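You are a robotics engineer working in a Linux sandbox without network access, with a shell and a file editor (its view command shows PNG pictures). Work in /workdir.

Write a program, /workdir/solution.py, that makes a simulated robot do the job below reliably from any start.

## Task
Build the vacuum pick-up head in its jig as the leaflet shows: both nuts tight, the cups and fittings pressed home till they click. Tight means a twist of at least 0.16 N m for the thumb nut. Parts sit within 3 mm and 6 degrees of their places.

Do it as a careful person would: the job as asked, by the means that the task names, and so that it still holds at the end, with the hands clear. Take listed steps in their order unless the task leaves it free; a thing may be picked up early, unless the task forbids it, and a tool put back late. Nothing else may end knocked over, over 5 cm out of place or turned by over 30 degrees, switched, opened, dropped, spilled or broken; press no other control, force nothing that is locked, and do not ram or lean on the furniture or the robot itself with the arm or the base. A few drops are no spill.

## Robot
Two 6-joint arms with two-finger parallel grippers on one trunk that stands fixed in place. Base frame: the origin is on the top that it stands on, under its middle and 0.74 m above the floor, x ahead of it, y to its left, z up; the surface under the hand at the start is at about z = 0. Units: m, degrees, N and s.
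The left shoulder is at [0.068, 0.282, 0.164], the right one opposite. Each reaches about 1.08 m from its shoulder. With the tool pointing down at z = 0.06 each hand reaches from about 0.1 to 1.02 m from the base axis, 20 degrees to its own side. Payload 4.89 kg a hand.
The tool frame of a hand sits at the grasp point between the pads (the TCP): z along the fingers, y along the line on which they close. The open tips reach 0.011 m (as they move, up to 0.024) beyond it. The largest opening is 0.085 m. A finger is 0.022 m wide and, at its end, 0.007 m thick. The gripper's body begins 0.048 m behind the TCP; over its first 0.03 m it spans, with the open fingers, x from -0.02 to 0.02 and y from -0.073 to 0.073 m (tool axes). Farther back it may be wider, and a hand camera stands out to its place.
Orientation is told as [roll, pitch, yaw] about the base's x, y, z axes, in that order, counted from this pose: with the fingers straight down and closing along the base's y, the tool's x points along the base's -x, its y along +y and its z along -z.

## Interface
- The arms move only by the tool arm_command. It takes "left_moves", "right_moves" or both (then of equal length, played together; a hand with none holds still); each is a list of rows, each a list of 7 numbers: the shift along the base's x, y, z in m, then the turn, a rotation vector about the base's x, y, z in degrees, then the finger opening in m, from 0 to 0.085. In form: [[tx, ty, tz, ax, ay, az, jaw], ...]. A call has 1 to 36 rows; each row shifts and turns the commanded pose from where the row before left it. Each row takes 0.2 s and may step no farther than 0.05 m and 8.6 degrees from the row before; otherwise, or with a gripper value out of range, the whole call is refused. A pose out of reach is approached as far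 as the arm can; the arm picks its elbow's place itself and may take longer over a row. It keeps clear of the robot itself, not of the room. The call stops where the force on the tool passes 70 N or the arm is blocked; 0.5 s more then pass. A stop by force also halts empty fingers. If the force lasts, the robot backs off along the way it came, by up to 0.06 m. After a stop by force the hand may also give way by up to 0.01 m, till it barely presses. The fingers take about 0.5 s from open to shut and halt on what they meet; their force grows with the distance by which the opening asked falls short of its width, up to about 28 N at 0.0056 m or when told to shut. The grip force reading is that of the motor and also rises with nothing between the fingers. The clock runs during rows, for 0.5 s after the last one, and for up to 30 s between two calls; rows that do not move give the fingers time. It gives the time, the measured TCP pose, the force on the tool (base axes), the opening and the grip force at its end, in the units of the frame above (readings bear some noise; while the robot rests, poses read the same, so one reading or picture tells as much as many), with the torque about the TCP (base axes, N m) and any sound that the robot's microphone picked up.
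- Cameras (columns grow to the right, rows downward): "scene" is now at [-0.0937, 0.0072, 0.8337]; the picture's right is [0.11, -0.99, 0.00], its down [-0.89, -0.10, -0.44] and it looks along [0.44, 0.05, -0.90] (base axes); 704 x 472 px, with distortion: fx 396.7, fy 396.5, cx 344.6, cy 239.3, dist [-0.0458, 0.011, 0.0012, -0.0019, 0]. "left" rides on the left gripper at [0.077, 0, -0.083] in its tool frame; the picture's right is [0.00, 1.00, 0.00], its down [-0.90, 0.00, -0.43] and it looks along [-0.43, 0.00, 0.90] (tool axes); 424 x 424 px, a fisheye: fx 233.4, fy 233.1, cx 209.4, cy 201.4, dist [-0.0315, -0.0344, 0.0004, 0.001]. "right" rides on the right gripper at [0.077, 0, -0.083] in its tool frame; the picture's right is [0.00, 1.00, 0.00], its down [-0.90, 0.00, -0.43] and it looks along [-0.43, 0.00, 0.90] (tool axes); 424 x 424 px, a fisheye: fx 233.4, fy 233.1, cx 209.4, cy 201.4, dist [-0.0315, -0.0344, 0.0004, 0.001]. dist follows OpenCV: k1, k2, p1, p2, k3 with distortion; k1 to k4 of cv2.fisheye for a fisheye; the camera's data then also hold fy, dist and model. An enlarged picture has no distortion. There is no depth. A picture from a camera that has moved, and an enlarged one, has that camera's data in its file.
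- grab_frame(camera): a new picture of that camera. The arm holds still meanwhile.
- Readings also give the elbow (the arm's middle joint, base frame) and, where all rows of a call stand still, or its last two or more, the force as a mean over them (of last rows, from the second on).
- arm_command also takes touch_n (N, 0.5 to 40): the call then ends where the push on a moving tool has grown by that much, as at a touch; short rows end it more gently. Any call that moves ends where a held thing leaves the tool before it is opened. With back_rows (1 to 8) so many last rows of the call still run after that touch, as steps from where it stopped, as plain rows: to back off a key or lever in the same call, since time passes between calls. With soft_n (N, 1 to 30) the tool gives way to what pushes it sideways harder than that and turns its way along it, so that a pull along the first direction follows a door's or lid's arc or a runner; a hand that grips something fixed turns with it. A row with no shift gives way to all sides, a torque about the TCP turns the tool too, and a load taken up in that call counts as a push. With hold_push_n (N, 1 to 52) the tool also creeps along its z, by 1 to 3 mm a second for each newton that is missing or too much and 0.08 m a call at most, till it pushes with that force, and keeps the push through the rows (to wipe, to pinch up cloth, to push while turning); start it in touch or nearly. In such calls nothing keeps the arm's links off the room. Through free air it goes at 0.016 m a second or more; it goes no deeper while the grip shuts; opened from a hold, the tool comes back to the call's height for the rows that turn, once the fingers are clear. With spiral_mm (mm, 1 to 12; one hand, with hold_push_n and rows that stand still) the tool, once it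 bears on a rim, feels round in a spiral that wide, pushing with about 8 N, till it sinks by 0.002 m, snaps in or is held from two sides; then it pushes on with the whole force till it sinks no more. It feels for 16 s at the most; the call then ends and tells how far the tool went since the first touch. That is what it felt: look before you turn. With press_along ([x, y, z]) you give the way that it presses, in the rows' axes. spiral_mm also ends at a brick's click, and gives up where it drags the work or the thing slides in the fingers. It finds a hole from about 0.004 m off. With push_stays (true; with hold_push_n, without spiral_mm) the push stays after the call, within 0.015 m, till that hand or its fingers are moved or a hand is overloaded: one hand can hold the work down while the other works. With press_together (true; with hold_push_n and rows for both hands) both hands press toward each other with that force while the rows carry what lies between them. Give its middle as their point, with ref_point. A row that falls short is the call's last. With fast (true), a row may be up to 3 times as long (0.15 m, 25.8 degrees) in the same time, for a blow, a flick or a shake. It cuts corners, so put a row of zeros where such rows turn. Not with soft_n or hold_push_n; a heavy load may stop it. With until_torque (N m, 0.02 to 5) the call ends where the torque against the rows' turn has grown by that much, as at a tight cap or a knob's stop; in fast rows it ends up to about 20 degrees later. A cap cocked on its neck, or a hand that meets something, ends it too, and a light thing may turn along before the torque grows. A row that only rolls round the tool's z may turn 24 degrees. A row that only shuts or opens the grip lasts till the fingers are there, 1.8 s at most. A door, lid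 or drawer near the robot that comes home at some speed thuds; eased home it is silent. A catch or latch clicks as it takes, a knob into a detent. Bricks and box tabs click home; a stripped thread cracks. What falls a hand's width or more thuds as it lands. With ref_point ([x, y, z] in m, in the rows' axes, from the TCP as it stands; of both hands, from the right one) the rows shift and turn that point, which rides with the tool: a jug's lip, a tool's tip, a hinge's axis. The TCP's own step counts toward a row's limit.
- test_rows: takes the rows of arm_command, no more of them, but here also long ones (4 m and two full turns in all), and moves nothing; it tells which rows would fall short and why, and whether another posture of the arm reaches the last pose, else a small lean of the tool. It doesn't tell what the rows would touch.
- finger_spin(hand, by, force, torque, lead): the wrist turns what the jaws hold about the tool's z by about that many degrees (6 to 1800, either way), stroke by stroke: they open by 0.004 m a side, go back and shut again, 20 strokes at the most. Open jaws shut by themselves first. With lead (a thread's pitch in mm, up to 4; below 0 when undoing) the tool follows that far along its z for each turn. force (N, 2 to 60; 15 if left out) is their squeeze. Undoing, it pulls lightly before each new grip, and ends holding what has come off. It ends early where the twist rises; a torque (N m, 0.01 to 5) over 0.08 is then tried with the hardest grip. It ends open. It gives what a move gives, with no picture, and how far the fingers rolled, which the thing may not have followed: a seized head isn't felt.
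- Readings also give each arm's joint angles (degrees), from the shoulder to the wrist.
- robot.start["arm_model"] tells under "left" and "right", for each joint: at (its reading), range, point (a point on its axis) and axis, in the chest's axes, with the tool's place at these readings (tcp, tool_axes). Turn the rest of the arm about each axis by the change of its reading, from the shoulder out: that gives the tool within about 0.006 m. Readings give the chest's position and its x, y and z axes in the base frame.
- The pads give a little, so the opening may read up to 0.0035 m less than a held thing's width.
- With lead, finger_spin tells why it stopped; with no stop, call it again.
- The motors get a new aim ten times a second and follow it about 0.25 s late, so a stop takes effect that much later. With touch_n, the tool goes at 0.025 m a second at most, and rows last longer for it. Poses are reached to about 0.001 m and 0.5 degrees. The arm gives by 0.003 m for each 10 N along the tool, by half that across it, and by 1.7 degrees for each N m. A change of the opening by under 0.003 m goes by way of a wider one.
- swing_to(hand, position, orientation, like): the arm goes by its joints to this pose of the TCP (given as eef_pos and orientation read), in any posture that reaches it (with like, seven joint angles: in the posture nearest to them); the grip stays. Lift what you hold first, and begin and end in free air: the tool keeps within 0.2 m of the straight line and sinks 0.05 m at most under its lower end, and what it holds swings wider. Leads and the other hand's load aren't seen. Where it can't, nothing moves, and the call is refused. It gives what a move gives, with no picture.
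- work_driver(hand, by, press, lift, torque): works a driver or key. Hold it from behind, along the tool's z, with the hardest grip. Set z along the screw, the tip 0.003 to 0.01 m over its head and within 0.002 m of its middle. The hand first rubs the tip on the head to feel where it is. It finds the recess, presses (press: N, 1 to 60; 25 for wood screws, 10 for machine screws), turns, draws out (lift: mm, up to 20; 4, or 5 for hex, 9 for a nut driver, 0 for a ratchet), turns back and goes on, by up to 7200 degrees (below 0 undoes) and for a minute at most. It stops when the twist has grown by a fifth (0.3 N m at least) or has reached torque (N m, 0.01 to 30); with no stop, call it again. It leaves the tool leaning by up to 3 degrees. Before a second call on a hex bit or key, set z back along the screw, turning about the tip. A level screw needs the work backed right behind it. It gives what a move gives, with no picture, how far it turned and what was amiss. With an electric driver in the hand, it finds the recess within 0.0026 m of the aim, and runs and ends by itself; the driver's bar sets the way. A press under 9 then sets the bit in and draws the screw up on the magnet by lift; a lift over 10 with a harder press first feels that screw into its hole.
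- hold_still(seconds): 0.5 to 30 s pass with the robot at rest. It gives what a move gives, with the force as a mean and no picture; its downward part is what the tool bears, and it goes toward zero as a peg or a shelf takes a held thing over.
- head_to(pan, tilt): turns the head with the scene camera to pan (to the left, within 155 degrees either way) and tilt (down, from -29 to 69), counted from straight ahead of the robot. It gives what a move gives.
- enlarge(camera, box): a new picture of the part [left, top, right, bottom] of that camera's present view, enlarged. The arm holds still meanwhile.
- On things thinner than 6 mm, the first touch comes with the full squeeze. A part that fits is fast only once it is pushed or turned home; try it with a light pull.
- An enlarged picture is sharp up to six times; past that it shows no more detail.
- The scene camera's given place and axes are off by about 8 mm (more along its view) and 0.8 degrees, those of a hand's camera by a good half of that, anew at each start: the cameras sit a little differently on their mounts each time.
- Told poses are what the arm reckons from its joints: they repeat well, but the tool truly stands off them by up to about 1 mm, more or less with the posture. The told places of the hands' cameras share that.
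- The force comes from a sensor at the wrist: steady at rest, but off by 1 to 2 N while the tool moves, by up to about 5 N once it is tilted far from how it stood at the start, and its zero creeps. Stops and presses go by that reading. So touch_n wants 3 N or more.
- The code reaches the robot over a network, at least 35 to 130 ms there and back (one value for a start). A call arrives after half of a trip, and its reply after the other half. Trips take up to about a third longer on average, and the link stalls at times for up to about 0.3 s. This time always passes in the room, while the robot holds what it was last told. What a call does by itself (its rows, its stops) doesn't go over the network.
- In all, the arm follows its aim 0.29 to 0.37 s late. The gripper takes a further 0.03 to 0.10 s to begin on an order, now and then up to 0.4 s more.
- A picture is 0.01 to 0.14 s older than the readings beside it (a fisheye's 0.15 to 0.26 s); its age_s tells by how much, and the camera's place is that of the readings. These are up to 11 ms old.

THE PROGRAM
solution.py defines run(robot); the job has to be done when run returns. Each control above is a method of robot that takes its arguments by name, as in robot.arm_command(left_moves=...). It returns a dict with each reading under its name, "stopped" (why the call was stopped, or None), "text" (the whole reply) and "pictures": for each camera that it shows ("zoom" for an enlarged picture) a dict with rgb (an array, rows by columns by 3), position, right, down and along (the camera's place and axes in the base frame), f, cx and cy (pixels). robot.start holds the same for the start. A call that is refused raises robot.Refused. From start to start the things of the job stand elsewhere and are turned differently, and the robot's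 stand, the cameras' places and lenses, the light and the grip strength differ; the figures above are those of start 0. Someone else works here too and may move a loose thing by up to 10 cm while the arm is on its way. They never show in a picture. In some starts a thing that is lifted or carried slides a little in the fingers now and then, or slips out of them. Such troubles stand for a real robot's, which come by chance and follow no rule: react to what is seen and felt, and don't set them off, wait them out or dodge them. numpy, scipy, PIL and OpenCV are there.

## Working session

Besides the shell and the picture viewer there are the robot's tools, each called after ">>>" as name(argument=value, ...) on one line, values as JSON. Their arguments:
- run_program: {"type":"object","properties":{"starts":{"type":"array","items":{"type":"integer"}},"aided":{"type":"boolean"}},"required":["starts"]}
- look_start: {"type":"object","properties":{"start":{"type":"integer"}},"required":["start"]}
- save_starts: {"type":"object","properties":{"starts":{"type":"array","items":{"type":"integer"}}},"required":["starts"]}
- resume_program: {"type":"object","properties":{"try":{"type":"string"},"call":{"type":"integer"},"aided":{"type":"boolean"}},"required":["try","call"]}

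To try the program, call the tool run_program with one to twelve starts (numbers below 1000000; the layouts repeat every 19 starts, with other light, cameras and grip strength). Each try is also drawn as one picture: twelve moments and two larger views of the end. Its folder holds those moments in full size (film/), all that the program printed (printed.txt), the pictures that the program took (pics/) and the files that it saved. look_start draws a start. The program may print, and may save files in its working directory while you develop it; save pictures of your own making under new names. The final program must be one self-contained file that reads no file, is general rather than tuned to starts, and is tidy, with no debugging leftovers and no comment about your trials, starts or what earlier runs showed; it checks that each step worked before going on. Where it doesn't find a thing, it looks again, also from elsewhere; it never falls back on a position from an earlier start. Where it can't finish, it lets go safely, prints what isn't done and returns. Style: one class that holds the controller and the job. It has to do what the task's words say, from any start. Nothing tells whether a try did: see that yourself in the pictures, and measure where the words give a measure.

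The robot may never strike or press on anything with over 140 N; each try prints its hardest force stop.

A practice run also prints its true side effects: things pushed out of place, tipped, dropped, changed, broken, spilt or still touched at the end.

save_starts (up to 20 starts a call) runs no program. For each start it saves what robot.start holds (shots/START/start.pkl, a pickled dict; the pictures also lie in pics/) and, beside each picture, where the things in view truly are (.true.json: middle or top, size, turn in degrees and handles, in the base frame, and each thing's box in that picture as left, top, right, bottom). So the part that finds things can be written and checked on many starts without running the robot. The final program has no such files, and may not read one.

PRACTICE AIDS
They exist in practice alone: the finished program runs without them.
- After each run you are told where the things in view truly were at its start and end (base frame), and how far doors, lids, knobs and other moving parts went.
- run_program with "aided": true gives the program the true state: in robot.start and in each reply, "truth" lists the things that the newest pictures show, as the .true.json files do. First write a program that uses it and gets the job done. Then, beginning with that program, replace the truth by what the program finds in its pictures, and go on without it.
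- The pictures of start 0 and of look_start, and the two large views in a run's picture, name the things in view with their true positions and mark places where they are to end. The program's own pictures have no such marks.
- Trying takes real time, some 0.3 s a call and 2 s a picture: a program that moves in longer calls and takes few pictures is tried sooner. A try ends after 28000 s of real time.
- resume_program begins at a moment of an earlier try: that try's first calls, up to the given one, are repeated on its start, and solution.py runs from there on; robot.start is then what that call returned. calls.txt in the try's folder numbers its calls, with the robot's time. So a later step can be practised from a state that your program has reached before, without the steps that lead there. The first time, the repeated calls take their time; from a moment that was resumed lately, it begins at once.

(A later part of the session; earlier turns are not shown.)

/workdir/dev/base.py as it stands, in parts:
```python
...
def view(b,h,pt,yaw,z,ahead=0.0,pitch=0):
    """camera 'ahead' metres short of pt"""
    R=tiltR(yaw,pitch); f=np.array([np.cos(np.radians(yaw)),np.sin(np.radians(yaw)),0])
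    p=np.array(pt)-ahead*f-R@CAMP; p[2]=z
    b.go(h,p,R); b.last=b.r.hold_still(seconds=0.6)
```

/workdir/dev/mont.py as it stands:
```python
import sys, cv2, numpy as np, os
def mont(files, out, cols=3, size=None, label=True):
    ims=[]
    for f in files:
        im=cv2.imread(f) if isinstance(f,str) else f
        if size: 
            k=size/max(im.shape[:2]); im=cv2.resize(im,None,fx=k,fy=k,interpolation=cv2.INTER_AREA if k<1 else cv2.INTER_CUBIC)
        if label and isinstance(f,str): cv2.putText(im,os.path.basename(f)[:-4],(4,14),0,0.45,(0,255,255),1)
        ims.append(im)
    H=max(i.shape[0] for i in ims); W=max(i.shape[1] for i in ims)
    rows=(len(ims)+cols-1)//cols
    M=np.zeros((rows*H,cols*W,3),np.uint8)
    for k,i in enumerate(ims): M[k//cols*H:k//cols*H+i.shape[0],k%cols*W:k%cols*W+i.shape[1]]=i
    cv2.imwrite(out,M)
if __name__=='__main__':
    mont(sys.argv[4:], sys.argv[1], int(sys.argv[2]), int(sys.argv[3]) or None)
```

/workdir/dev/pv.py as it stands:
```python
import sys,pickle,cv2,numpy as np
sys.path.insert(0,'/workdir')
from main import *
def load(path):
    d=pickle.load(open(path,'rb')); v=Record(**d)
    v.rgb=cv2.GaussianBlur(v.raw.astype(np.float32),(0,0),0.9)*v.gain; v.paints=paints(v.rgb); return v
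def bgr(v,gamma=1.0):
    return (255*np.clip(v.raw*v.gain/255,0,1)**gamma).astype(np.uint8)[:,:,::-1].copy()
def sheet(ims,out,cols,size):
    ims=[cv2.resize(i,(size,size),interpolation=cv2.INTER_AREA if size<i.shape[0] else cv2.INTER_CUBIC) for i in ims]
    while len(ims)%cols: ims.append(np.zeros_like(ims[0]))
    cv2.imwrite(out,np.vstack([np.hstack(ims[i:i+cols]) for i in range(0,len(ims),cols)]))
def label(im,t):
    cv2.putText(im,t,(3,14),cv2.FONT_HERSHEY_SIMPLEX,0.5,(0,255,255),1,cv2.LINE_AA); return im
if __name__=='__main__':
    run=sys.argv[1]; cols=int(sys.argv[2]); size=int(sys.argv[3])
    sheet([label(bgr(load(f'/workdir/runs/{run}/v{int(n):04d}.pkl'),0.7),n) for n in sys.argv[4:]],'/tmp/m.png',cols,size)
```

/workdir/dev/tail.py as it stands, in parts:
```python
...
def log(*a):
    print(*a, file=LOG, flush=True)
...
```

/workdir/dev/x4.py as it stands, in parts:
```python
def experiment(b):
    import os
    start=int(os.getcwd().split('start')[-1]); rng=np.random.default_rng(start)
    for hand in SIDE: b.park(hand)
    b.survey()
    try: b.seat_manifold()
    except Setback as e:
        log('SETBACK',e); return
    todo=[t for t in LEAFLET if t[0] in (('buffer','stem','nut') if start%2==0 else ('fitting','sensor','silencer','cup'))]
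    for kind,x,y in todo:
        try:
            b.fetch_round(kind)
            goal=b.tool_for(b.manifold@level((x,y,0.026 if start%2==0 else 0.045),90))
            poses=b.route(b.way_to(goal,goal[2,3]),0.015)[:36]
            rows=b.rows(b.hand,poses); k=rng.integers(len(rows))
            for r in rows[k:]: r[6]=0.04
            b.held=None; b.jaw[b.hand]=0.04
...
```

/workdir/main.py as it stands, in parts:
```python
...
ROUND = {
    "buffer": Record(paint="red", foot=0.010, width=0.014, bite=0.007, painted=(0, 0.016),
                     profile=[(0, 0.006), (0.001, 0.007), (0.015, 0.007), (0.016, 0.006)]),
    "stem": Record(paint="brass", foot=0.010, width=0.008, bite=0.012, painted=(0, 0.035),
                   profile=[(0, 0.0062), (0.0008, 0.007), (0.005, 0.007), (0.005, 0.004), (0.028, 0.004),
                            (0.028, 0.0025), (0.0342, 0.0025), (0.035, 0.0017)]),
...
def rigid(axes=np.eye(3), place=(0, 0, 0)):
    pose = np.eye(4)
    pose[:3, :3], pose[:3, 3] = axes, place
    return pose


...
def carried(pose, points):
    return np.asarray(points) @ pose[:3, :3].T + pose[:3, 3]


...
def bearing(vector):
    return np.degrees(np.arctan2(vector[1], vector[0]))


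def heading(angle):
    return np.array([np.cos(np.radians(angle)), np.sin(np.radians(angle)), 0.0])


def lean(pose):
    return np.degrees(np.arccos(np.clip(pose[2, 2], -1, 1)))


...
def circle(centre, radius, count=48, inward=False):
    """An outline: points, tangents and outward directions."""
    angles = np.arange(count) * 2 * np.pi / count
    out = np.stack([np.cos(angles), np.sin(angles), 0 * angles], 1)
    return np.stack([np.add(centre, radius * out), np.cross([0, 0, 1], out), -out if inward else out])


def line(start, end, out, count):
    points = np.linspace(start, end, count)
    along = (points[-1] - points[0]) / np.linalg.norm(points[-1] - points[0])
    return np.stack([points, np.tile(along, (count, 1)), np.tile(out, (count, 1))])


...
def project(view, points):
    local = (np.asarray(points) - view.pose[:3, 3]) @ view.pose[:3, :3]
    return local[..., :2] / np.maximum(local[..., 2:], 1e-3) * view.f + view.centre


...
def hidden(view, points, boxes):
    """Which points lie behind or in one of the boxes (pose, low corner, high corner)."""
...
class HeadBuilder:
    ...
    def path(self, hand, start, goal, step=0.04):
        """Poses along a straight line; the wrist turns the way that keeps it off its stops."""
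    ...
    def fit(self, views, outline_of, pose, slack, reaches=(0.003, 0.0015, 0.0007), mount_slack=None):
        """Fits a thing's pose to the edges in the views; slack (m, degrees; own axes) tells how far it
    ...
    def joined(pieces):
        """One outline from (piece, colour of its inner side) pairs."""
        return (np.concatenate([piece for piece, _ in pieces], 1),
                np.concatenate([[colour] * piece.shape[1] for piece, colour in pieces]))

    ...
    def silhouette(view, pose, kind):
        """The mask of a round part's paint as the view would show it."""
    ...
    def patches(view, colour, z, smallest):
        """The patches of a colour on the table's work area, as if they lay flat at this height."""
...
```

View /tmp/m.png

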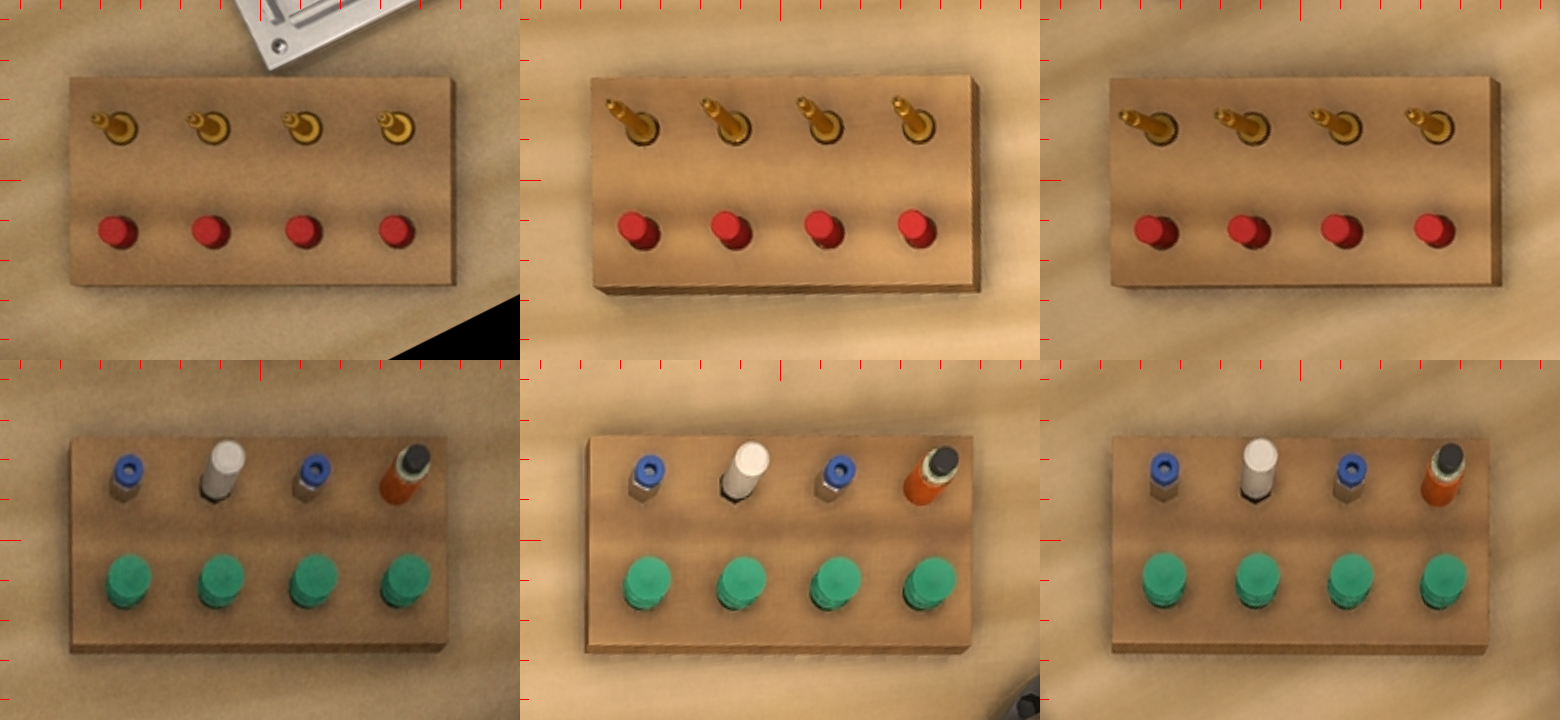

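```bash
cd /workdir; ls runs/013_start0/film | head -20; python3 dev/mont.py /tmp/m.png 2 760 shots/0/pics/000_scene.png shots/7/pics/000_scene.png runs/012_start4/film/05*.png runs/012_start4/film/09*.png 2>&1 | tail -2
```

```text
00_0s.png
01_30s.png
02_50s.png
03_77s.png
04_104s.png
05_133s.png
06_167s.png
07_198s.png
08_246s.png
09_301s.png
10_356s.png
11_425s.png
```

View /tmp/m.png

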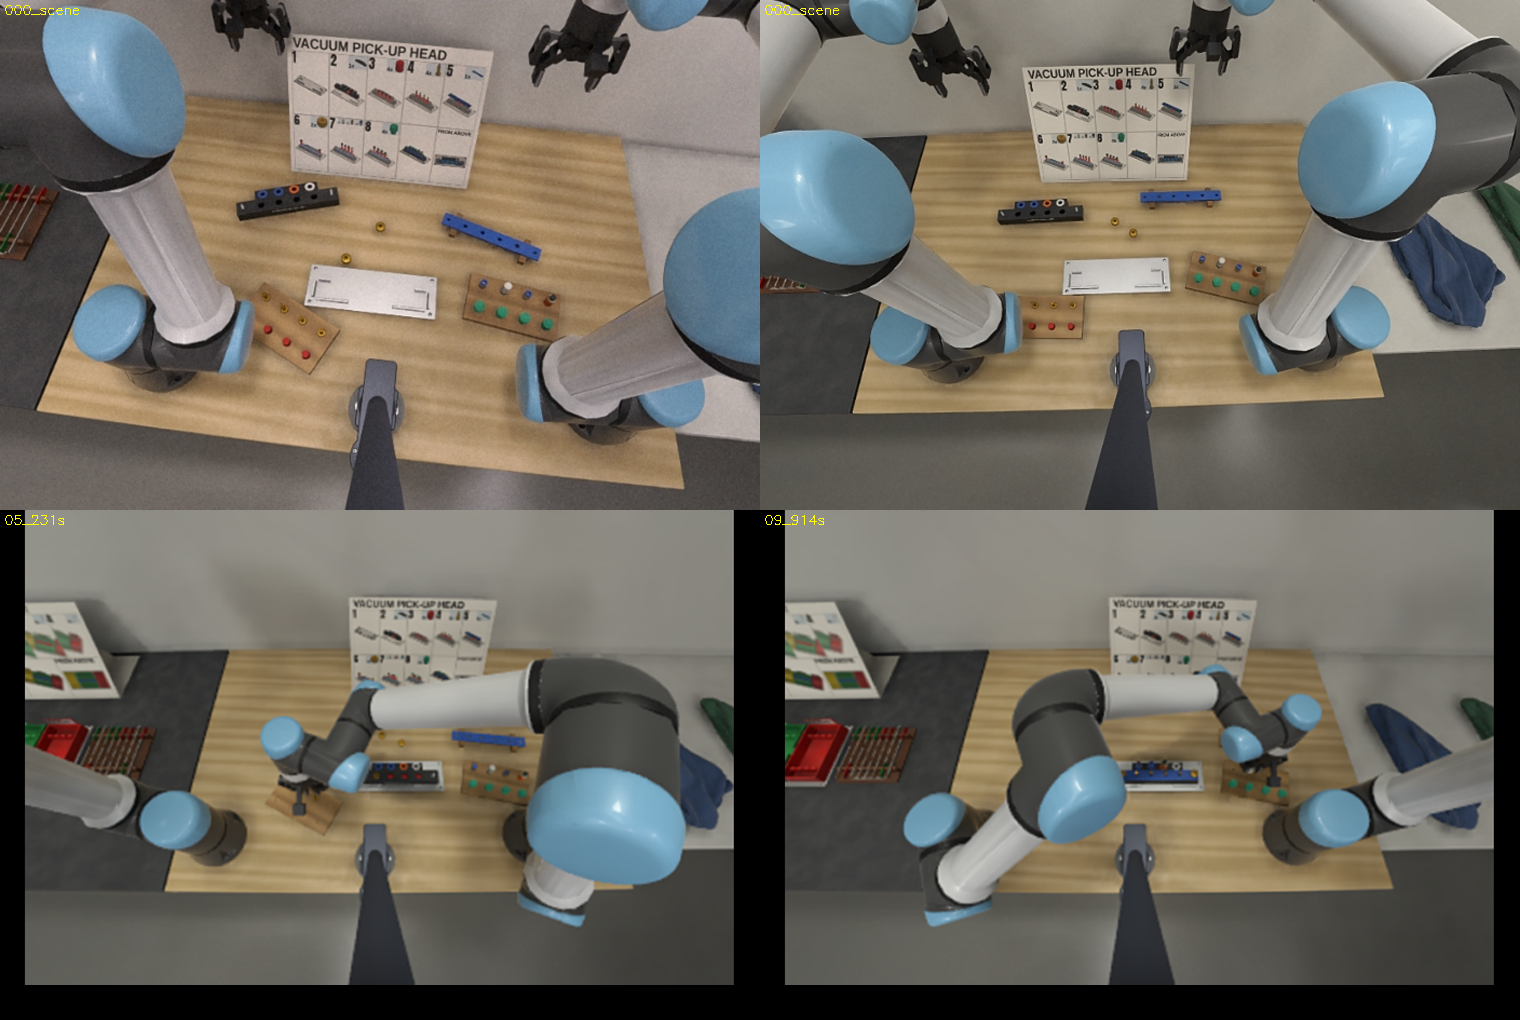

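```bash
cd /workdir; cp main.py dev/main_v1.py; cat > dev/est.py <<'E'
import sys; sys.path.insert(0,'/workdir/dev')
from pv import *
import time
np.set_printoptions(suppress=True,linewidth=200,precision=1)
HOLES={"stem":[(0.035,0.0011)],"nut":[(0,0.0033),(0.015,0.0033)],"fitting":[(0.029,0.003)],"cup":[(0,0.0042)]}

def standing(axis, place):
    """A pose whose z points along the axis."""
    return rigid(Rotation.from_euler("ZY",[bearing(axis),np.degrees(np.arccos(np.clip(axis[2]/np.linalg.norm(axis),-1,1)))],degrees=True).as_matrix(),place)

def directions(count):
    z=1-2*np.arange(count)/(count-1); a=np.arange(count)*2.39996
    return np.stack([np.sqrt(1-z*z)*np.cos(a),np.sqrt(1-z*z)*np.sin(a),z],1)

class B(HeadBuilder):
    def __init__(s): s.seated=False; s.manifold=None; s.foot={'left':np.array([.06,.42,0]),'right':np.array([.06,-.42,0])}

    def round_outline(self, kind, floor=-1.0, whole=False):
        part = ROUND[kind]
        heights, radii = np.array(part.profile).T
        def outline(view, pose):
            eye = carried(np.linalg.inv(pose), view.pose[:3, 3])
            pieces = [circle((0, 0, z), r, int(r * 9000)) for z, r in part.profile + HOLES.get(kind,[])]
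            for (z0, r0), (z1, r1) in zip(part.profile, part.profile[1:]):
                if z1 - z0 < 0.002:
                    continue
                cosine = (r0 + (r1 - r0) / (z1 - z0) * (eye[2] - z0)) / np.hypot(*eye[:2])
                for side in (-1, 1) if abs(cosine) < 0.95 else ():
                    out = heading(bearing(eye) + side * np.degrees(np.arccos(cosine)))
                    pieces.append(line(r0 * out + (0, 0, z0), r1 * out + (0, 0, z1), out, int((z1 - z0) * 1400)))
            shape = np.concatenate(pieces, 1)
            sight = (eye - shape[0]) / np.linalg.norm(eye - shape[0], axis=1, keepdims=True)
            probes = shape[0] + np.geomspace(0.0004, 0.04, 30)[:, None, None] * sight
            clear = (np.hypot(probes[..., 0], probes[..., 1]) > np.interp(probes[..., 2], heights, radii, 0, 0) - 1e-4).all(0)
            mask = self.silhouette(view, pose, kind)
            depth = cv2.distanceTransform(mask, cv2.DIST_L2, 3) + cv2.distanceTransform(1 - mask, cv2.DIST_L2, 3)
            world = carried(pose, shape[0])
            pixels = project(view, world)
            outside = project(view, carried(pose, shape[0] + 0.0004 * shape[2])) - pixels
            outside = pixels + 2.5 * outside / np.maximum(np.linalg.norm(outside, axis=1, keepdims=True), 1e-9)
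            at, beyond = (tuple(np.clip(np.round(p), 0, view.size - 1).astype(int).T[::-1]) for p in (pixels, outside))
            painted = (shape[0, :, 2] >= part.painted[0]) & (shape[0, :, 2] <= part.painted[1])
            border = painted & (depth[at] < 1.5) & (mask[beyond] == 0)
            keep = world[:, 2] > floor
            return self.joined([(shape[:, keep & border], part.paint), (shape[:, keep & clear & ~border & whole], "")])
        return outline

    def overlap(self, view, pose, kind, margin):
        """Scores of a round part's paint against the picture's, for shifts of up to margin pixels."""
        mask = self.silhouette(view, pose, kind)
        left, top, width, height = cv2.boundingRect(mask)
        if width == 0:
            return np.zeros((2*margin+1,)*2,np.float32)
        rim = max(2, int(0.002*view.f/np.linalg.norm(pose[:3,3]-view.pose[:3,3])))
        shape = np.pad(mask[top:top + height, left:left + width], rim)
        halo = cv2.dilate(shape, np.ones((2 * rim + 1,) * 2, np.uint8)) - shape
        pattern = (shape / shape.sum() - 0.7 * halo / halo.sum()).astype(np.float32)
        paint = np.pad(view.paints[ROUND[kind].paint].astype(np.float32), margin + rim)
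        return cv2.matchTemplate(paint[top:top + height + 2 * (margin + rim), left:left + width + 2 * (margin + rim)],
                                   pattern, cv2.TM_CCORR)

    def contrast(self, view, pose, kind):
        (points, tangents, _), _ = self.round_outline(kind, whole=True)(view, pose)
        world = carried(pose, points)
        pixels = project(view, world)
        along = project(view, carried(pose, points + 1e-4 * tangents)) - pixels
        length=np.linalg.norm(along,axis=1)
        normals = along[:, ::-1] * [1, -1] / np.maximum(length[:,None], 1e-9)
        keep=~hidden(view,world,view.boxes)
        probes=(pixels[:,None]+np.arange(-2,2.1,1)[:,None]*normals[:,None]).astype(np.float32)
        shades=np.log(8+cv2.remap(view.rgb,probes,None,cv2.INTER_LINEAR,borderMode=cv2.BORDER_REPLICATE))
        slope=np.linalg.norm(shades[:,2:]-shades[:,:-2],axis=-1).max(1)
        return np.sum(keep*length*np.minimum(slope/0.15,1))/np.sum(length)

    def pose_round(self, views, kind, place, debug=False):
        part = ROUND[kind]
        middle = np.array([0, 0, np.mean(part.painted)])
        def grid(x, y, z):
            return np.stack(np.meshgrid(x, y, z), -1).reshape(-1, 3)
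        def sampled(image, pixels):
            return cv2.remap(image, pixels[None].astype(np.float32), None, cv2.INTER_LINEAR)[0]
        steps = np.arange(-0.03, 0.031, 0.003)
        spots = grid(steps + place[0], steps + place[1], np.arange(0.004, 0.09, 0.003))
        votes = [sampled(cv2.GaussianBlur(v.paints[part.paint].astype(np.float32), (0, 0), 0.004 * v.f / np.linalg.norm(place - v.pose[:3, 3])), project(v, spots)) for v in views]
        centre = spots[np.argmax(np.prod(np.sqrt(np.add(votes,0.01)), 0) * (1 - 12*np.linalg.norm((spots - place)[:, :2], axis=1)))]
        small = [Record(pose=v.pose, f=v.f / 3, centre=(v.centre + 0.5) / 3 - 0.5, size=v.size // 3,
                        paints={part.paint: cv2.resize(v.paints[part.paint].astype(np.float32), None, fx=1/3, fy=1/3, interpolation=cv2.INTER_AREA)}) for v in views]
        shifts = grid(*[np.arange(-0.012, 0.0121, 0.001)] * 3)
        moves = [project(v, centre + shifts) - project(v, centre) for v in small]
        margin = int(np.abs(moves).max()) + 1
        trials = []
        for axis in directions(260):
            pose = standing(axis, centre - middle[2] * axis)
            scores = sum(sampled(self.overlap(v, pose, kind, margin), move + margin) for v, move in zip(small, moves))
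            trials.append((scores.max(), rigid(place=shifts[scores.argmax()]) @ pose))
        picks = []
        for score, pose in sorted(trials, key=lambda t: -t[0]):
            if len(picks) < 8 and all(pose[:3, 2] @ other[:3, 2] < 0.9 for other in picks):
                picks.append(pose)
        results = []
        for pose in picks:
            pose, share = self.fit(views, self.round_outline(kind), pose, (0.003, 0.003, 0.003, 10, 10, 0), (0.0025, 0.0012))
            pose, share = self.fit(views, self.round_outline(kind, whole=True), pose, (0.003, 0.003, 0.003, 10, 10, 0), (0.0012,0.0007))
            paint = np.mean([self.overlap(v, pose, kind, 0)[0, 0] for v in views])
            edge = np.mean([self.contrast(v, pose, kind) for v in views])
            results.append((paint + edge, paint, edge, share, pose))
        results.sort(key=lambda r: -r[0])
        return results

def overlay(b,v,pose,kind):
    im=bgr(v,0.7); (p,_,_),c=b.round_outline(kind,whole=True)(v,pose)
    for q,cc in zip(project(v,carried(pose,p)),c): cv2.circle(im,tuple(np.round(q*8).astype(int)),6,(0,255,0) if cc else (255,255,0),-1,cv2.LINE_AA,3)
    m=project(v,carried(pose,(0,0,ROUND[kind].profile[-1][0]/2))); h=int(0.028*v.f/np.linalg.norm(pose[:3,3]-v.pose[:3,3]))
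    return cv2.getRectSubPix(im,(2*h,2*h),tuple(m))
if __name__=='__main__':
    b=B(); rng=np.random.default_rng(0); ims=[]
    for s in map(int,sys.argv[1:]):
        run=f'/workdir/runs/013_start{s}'
        for kind,t,vs,man,jig in pickle.load(open(run+'/strays.pkl','rb')):
            views=[load(f'{run}/v{n:04d}.pkl') for n in vs]; c=np.array(t['centre']); t0=time.time()
            R=b.pose_round(views,kind,c+[*rng.normal(0,0.004,2),0]); r=R[0]; P=r[-1]
            mid=carried(P,(0,0,ROUND[kind].profile[-1][0]/2))
            alt=[q for q in R if (abs(q[-1][:3,2]@P[:3,2]) if kind=='buffer' else q[-1][:3,2]@P[:3,2])<0.95]
            print(s,kind,vs[0],'err',(mid-c)*1e3,'tilt',round(lean(P),1),t['tilt'],'score %.2f %.2f %.2f %.2f'%r[:4],'next %.2f %.2f %.2f %.2f'%alt[0][:4] if alt else '','%.1fs'%(time.time()-t0),flush=True)
            ims.append(label(cv2.resize(overlay(b,views[0],P,kind),(200,200)),f'{s} {vs[0]}'))
    sheet(ims,f'/tmp/e{sys.argv[1]}.png',8,200)
E
(OMP_NUM_THREADS=1 python3 dev/est.py 0 8 10 > /tmp/o1 2>&1 &  OMP_NUM_THREADS=1 python3 dev/est.py 3 5 11 12 > /tmp/o2 2>&1; wait); cat /tmp/o1 /tmp/o2
```

```text
0 buffer 200 err [ 0.4 -0.1  0.1] tilt 0.4 0 score 1.93 0.96 0.97 0.85 next 1.50 0.77 0.72 0.26 1.2s
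0 buffer 209 err [-0.3  0.7  0.3] tilt 90.0 90 score 1.92 0.94 0.98 0.80 next 1.69 0.88 0.81 0.46 1.2s
0 buffer 218 err [-0.5  0.2  0.1] tilt 89.9 90 score 1.91 0.93 0.99 0.85 next 1.76 0.90 0.85 0.57 1.3s
0 buffer 227 err [0.3 0.3 0.2] tilt 90.0 90 score 1.89 0.92 0.98 0.80 next 1.74 0.89 0.85 0.51 1.3s
0 stem 236 err [-0.1 -0.2 -0.4] tilt 0.1 0 score 1.87 0.88 1.00 0.73 next 1.61 0.74 0.88 0.35 1.8s
0 stem 244 err [0.1 0.2 0.3] tilt 127.8 127 score 1.87 0.91 0.96 0.85 next 1.65 0.80 0.85 0.49 1.8s
0 stem 251 err [ 0.1  0.2 -0.8] tilt 0.2 0 score 1.92 0.92 1.00 0.74 next 1.65 0.75 0.90 0.37 1.8s
0 stem 260 err [ 0.1 -0.1 -0.2] tilt 0.2 0 score 1.87 0.87 1.00 0.75 next 1.61 0.74 0.87 0.38 1.6s
8 buffer 194 err [ 3.2  1.3 10.9] tilt 136.3 0 score 1.21 0.46 0.75 0.35 next 1.08 0.42 0.66 0.29 1.3s
8 buffer 203 err [ 0.3 -0.4  0.3] tilt 179.7 0 score 1.94 0.97 0.97 0.86 next 1.46 0.77 0.69 0.31 1.1s
8 buffer 211 err [ 0.5 -0.   0.5] tilt 90.0 90 score 1.95 0.96 0.99 0.90 next 1.59 0.85 0.74 0.42 1.3s
8 buffer 218 err [ 0.1 -0.1  0.3] tilt 179.9 0 score 1.95 0.97 0.98 0.86 next 1.52 0.78 0.74 0.34 1.2s
8 stem 226 err [ 0.6  0.2 -0.3] tilt 0.3 0 score 1.80 0.80 1.00 0.79 next 1.42 0.56 0.86 0.31 1.6s
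8 stem 232 err [-0.1  0.1 -0.7] tilt 0.1 0 score 1.94 0.94 1.00 0.78 next 1.59 0.75 0.83 0.36 1.7s
8 stem 238 err [0.2 0.1 0.6] tilt 97.9 98 score 1.85 0.88 0.97 0.75 next 1.44 0.68 0.76 0.35 1.7s
8 stem 244 err [ 0.8 -0.3 -0.4] tilt 0.1 0 score 1.87 0.87 1.00 0.81 next 1.58 0.73 0.85 0.31 1.8s
10 buffer 197 err [ 0.1  0.2 -0.2] tilt 179.0 0 score 1.91 0.93 0.99 0.78 next 1.52 0.77 0.75 0.31 1.3s
10 buffer 208 err [-0.7  0.4 -0.3] tilt 179.8 0 score 1.95 0.97 0.98 0.88 next 1.42 0.76 0.66 0.33 1.2s
10 buffer 217 err [ 0.1  0.4 -0. ] tilt 90.2 90 score 1.94 0.95 1.00 0.89 next 1.61 0.84 0.77 0.42 1.3s
10 buffer 226 err [ 0.1 -0.2  0. ] tilt 0.2 0 score 1.92 0.95 0.96 0.81 next 1.47 0.77 0.70 0.35 1.3s
10 stem 234 err [ 0.3  0.6 -1. ] tilt 0.3 0 score 1.91 0.91 1.00 0.79 next 1.58 0.73 0.84 0.43 1.6s
10 stem 241 err [ 0.1  0.5 -0.8] tilt 0.2 0 score 1.92 0.93 0.99 0.75 next 1.57 0.74 0.83 0.40 1.6s
10 stem 249 err [-0.2  0.1 -0. ] tilt 97.1 98 score 1.92 0.92 0.99 0.71 next 1.37 0.66 0.72 0.33 1.6s
10 stem 256 err [-0.3 -0.1 -0.7] tilt 0.4 0 score 1.84 0.85 0.99 0.77 next 1.43 0.63 0.80 0.32 1.6s
3 fitting 182 err [ 0.3  0.2 -0.2] tilt 2.0 0 score 1.81 0.85 0.96 0.60 next 1.69 0.84 0.85 0.47 1.6s
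3 fitting 189 err [-0.6 -0.6 -0.4] tilt 2.0 0 score 1.83 0.86 0.97 0.61 next 1.69 0.87 0.82 0.46 1.6s
3 cup 198 err [-0.6 -0.5  0.5] tilt 87.8 90 score 1.94 0.94 0.99 0.68 next 1.54 0.74 0.80 0.36 1.8s
3 cup 207 err [-0.6 -0.5 -0.9] tilt 179.8 180 score 1.90 0.92 0.98 0.66 next 1.69 0.77 0.93 0.57 1.8s
3 cup 216 err [-0.3 -0.  -0.1] tilt 1.1 0 score 1.79 0.84 0.96 0.63 next 1.43 0.68 0.75 0.38 1.8s
3 cup 225 err [-0.3 -0.4  0.2] tilt 88.7 90 score 1.91 0.93 0.98 0.61 next 1.57 0.80 0.77 0.34 1.8s
5 fitting 187 err [-0.6 -0.2  0.1] tilt 89.8 90 score 1.74 0.81 0.94 0.63 next 1.20 0.56 0.64 0.41 1.8s
5 fitting 193 err [-0.1 -0.2 -0.1] tilt 1.2 0 score 1.81 0.88 0.93 0.61 next 1.73 0.88 0.85 0.50 1.7s
5 cup 199 err [-0.6  0.5 -0.5] tilt 179.6 180 score 1.91 0.94 0.97 0.71 next 1.68 0.81 0.87 0.53 1.7s
5 cup 206 err [-0.5 -0.2  1.1] tilt 89.8 90 score 1.82 0.84 0.98 0.61 next 1.61 0.79 0.82 0.45 1.8s
5 cup 215 err [-0.1 -0.2 -0.1] tilt 157.2 156 score 1.89 0.92 0.97 0.58 next 1.53 0.75 0.77 0.39 1.8s
5 cup 223 err [-0.3  0.  -0.4] tilt 179.9 180 score 1.89 0.93 0.96 0.70 next 1.65 0.81 0.84 0.43 1.7s
11 fitting 195 err [0.3 0.2 0.1] tilt 3.0 0 score 1.84 0.88 0.96 0.63 next 1.72 0.88 0.83 0.49 1.7s
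11 fitting 202 err [-0.1  0.3  0.5] tilt 89.7 90 score 1.76 0.83 0.93 0.66 next 1.09 0.63 0.46 0.16 1.7s
11 cup 210 err [0.1 0.2 0.9] tilt 86.4 89 score 1.86 0.89 0.97 0.53 next 1.66 0.81 0.85 0.44 1.8s
11 cup 217 err [-0.4  0.2 -0.5] tilt 179.7 180 score 1.89 0.91 0.98 0.69 next 1.68 0.74 0.94 0.61 1.7s
11 cup 226 err [0.6 0.6 1.5] tilt 36.7 38 score 1.89 0.91 0.98 0.66 next 1.40 0.74 0.66 0.29 1.7s
11 cup 235 err [0.2 0.7 1.2] tilt 89.4 90 score 1.92 0.93 0.99 0.68 next 1.48 0.76 0.72 0.33 1.8s
12 buffer 188 err [ 0.2  0.3 -0.1] tilt 0.2 0 score 1.93 0.93 0.99 0.87 next 1.47 0.77 0.70 0.25 1.2s
12 buffer 197 err [-0.8 -0.4 -0.4] tilt 90.1 90 score 1.93 0.94 0.99 0.90 next 1.61 0.84 0.78 0.46 1.2s
12 buffer 205 err [ 0.1 -0.1 -0.1] tilt 179.8 0 score 1.93 0.96 0.97 0.80 next 1.46 0.77 0.68 0.31 1.2s
12 buffer 211 err [ 0.2  0.2 -0.2] tilt 90.1 90 score 1.92 0.94 0.99 0.80 next 1.65 0.81 0.83 0.48 1.2s
12 stem 217 err [-0.5 -0.2 -0.6] tilt 0.1 0 score 1.81 0.82 0.99 0.74 next 1.50 0.63 0.87 0.40 1.7s
12 stem 223 err [ 0.4 -0.3 -0.5] tilt 0.0 0 score 1.75 0.79 0.96 0.67 next 1.50 0.66 0.83 0.36 1.7s
12 stem 229 err [ 0.3  0.3 -0.8] tilt 0.3 0 score 1.92 0.92 0.99 0.76 next 1.55 0.70 0.84 0.39 1.6s
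12 stem 235 err [ 0.3 -0.3 -0.8] tilt 0.1 0 score 1.88 0.89 0.99 0.75 next 1.58 0.73 0.85 0.40 1.6s
```

```bash
cd /workdir; cat > /tmp/a.py <<'E'
import sys; sys.path.insert(0,'/workdir/dev')
from est import *
b=B(); ims=[]
for s in (3,5,11,0,8,10,12):
    run=f'/workdir/runs/013_start{s}'
    for kind0,t,vs,man,jig in pickle.load(open(run+'/strays.pkl','rb')):
        views=[load(f'{run}/v{n:04d}.pkl') for n in vs]
        for kind in (('sensor','silencer') if s%2 else ('nut',)):
            for p in b.patches(views[0],ROUND[kind].paint,0.02,1.5e-4):
                if p.long>0.05 or not all(((project(v,p.place)>20)&(project(v,p.place)<v.size-20)).all() for v in views): continue
                R=b.pose_round(views,kind,p.place); r=R[0]; P=r[-1]
                alt=[q for q in R if q[-1][:3,2]@P[:3,2]<0.95]
                print(s,kind,vs[0],P[:3,3]*1e3,'tilt',round(lean(P),1),'score %.2f %.2f %.2f %.2f'%r[:4],'next %.2f %.2f %.2f %.2f'%alt[0][:4] if alt else '',flush=True)
                if r[1]>0.62: ims.append(label(cv2.resize(overlay(b,views[0],P,kind),(260,260)),f'{s} {vs[0]}'))
sheet(ims,'/tmp/m.png',6,260)
E
python3 /tmp/a.py
```

```text
3 silencer 189 [ 141.1 -138.8   13.7] tilt 0.1 score 1.64 0.91 0.73 0.76 next 1.21 0.75 0.46 0.63
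3 silencer 189 [139.7 -72.2   5.8] tilt 139.9 score 0.79 0.38 0.41 0.18 next 0.77 0.34 0.43 0.13
3 sensor 216 [260.1  10.   19.1] tilt 33.0 score 1.22 0.60 0.62 0.26 next 1.22 0.53 0.68 0.33
5 sensor 187 [277.5 -41.6  13.1] tilt 98.7 score 1.81 0.91 0.90 0.78 next 1.63 0.90 0.72 0.58
5 silencer 187 [349.5 -52.1 -20.5] tilt 27.5 score 1.28 0.65 0.63 0.40 next 1.24 0.69 0.54 0.29
11 silencer 195 [ 160.9 -177.6   22.9] tilt 90.7 score 1.87 0.92 0.95 0.75 next 1.56 0.88 0.67 0.46
11 silencer 202 [ 146.  -111.4   38.5] tilt 115.3 score 1.06 0.50 0.55 0.24 next 0.92 0.44 0.48 0.16
11 silencer 226 [ 96.8 -89.4  -8.4] tilt 32.2 score 1.02 0.51 0.52 0.23 next 0.99 0.55 0.45 0.20
11 silencer 226 [138.6 -78.1  42.5] tilt 123.2 score 1.09 0.54 0.55 0.26 next 1.04 0.50 0.54 0.31
0 nut 227 [124.1 121.3  18.3] tilt 81.6 score 1.26 0.61 0.65 0.30 next 1.25 0.62 0.63 0.24
0 nut 236 [186.6 243.4  21.6] tilt 91.5 score 1.23 0.58 0.65 0.26 next 1.23 0.59 0.64 0.28
0 nut 236 [208.3 202.5  17. ] tilt 106.7 score 1.15 0.53 0.62 0.25 next 1.14 0.52 0.61 0.28
0 nut 244 [198.2 190.9  12.6] tilt 55.9 score 1.17 0.54 0.63 0.28 next 1.11 0.50 0.62 0.26
0 nut 251 [199.  191.4  12. ] tilt 49.0 score 1.27 0.56 0.71 0.25 next 1.21 0.51 0.69 0.26
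0 nut 251 [155.6 148.1  28. ] tilt 84.6 score 1.23 0.51 0.72 0.26 next 1.22 0.53 0.69 0.21
0 nut 251 [128.6 114.4  22.2] tilt 81.4 score 1.28 0.61 0.67 0.27 next 1.22 0.61 0.61 0.22
0 nut 260 [139.7 117.6  22.6] tilt 93.7 score 1.22 0.58 0.65 0.29 next 1.22 0.57 0.65 0.26
0 nut 260 [154.  150.7  23.1] tilt 84.5 score 1.20 0.52 0.68 0.25 next 1.19 0.53 0.66 0.26
8 nut 194 [225.7 -65.4  46.1] tilt 1.2 score 1.79 0.89 0.91 0.68 next 1.59 0.86 0.73 0.45
8 nut 211 [246.  251.2  17.3] tilt 72.9 score 1.15 0.55 0.60 0.25 next 1.14 0.54 0.60 0.26
8 nut 226 [245.8  27.5  49.2] tilt 82.1 score 1.12 0.41 0.70 0.25 next 1.10 0.41 0.70 0.27
8 nut 232 [286.6 262.   25.3] tilt 96.7 score 1.18 0.53 0.65 0.31 next 1.18 0.53 0.65 0.23
8 nut 232 [248.8 242.7  22.3] tilt 82.3 score 1.25 0.62 0.64 0.27 next 1.24 0.60 0.64 0.28
8 nut 238 [233.6 123.2  34.5] tilt 55.5 score 1.19 0.52 0.67 0.25 next 1.16 0.49 0.67 0.28
8 nut 244 [279.1 255.2  22.8] tilt 78.8 score 1.15 0.49 0.65 0.28 next 1.13 0.49 0.64 0.23
8 nut 244 [245.7 248.5  22.2] tilt 92.7 score 1.23 0.59 0.64 0.25 next 1.23 0.56 0.67 0.28
10 nut 208 [174.6 275.8  21.6] tilt 82.5 score 1.21 0.53 0.68 0.26 next 1.21 0.53 0.67 0.27
10 nut 226 [229.2  30.1  49.3] tilt 90.5 score 1.15 0.46 0.68 0.23 next 1.14 0.45 0.69 0.27
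10 nut 234 [230.9 182.2  27.5] tilt 94.4 score 1.12 0.51 0.61 0.24 next 1.11 0.52 0.59 0.23
10 nut 241 [184.5 287.   24.6] tilt 85.6 score 1.14 0.47 0.67 0.23 next 1.11 0.50 0.61 0.25
10 nut 249 [329.6 119.9  -0.1] tilt 1.2 score 1.85 0.91 0.94 0.76 next 1.67 0.87 0.80 0.40
10 nut 249 [339.2  56.9  -0.2] tilt 2.7 score 1.90 0.93 0.97 0.69 next 1.67 0.93 0.74 0.49
10 nut 249 [339.1  56.9  -0.2] tilt 2.5 score 1.90 0.93 0.97 0.70 next 1.72 0.90 0.82 0.51
10 nut 256 [214.4  39.2  48.3] tilt 81.9 score 1.16 0.47 0.69 0.25 next 1.12 0.47 0.65 0.22
12 nut 217 [312.2 343.2  19.1] tilt 106.1 score 1.36 0.58 0.78 0.33 next 1.31 0.56 0.75 0.31
12 nut 223 [309.2 344.2  19.6] tilt 96.3 score 1.31 0.56 0.75 0.30 next 1.30 0.56 0.74 0.32
12 nut 229 [315.2 254.   26.6] tilt 95.9 score 1.10 0.53 0.57 0.22 next 1.09 0.53 0.56 0.21
12 nut 229 [318.2 246.7  23.3] tilt 102.8 score 1.21 0.51 0.70 0.26 next 1.13 0.49 0.64 0.26
12 nut 235 [307.  263.8  23.4] tilt 102.8 score 1.11 0.51 0.61 0.24 next 1.08 0.47 0.60 0.18
12 nut 235 [316.3 244.5  24. ] tilt 90.9 score 1.26 0.55 0.71 0.22 next 1.18 0.50 0.68 0.25
```

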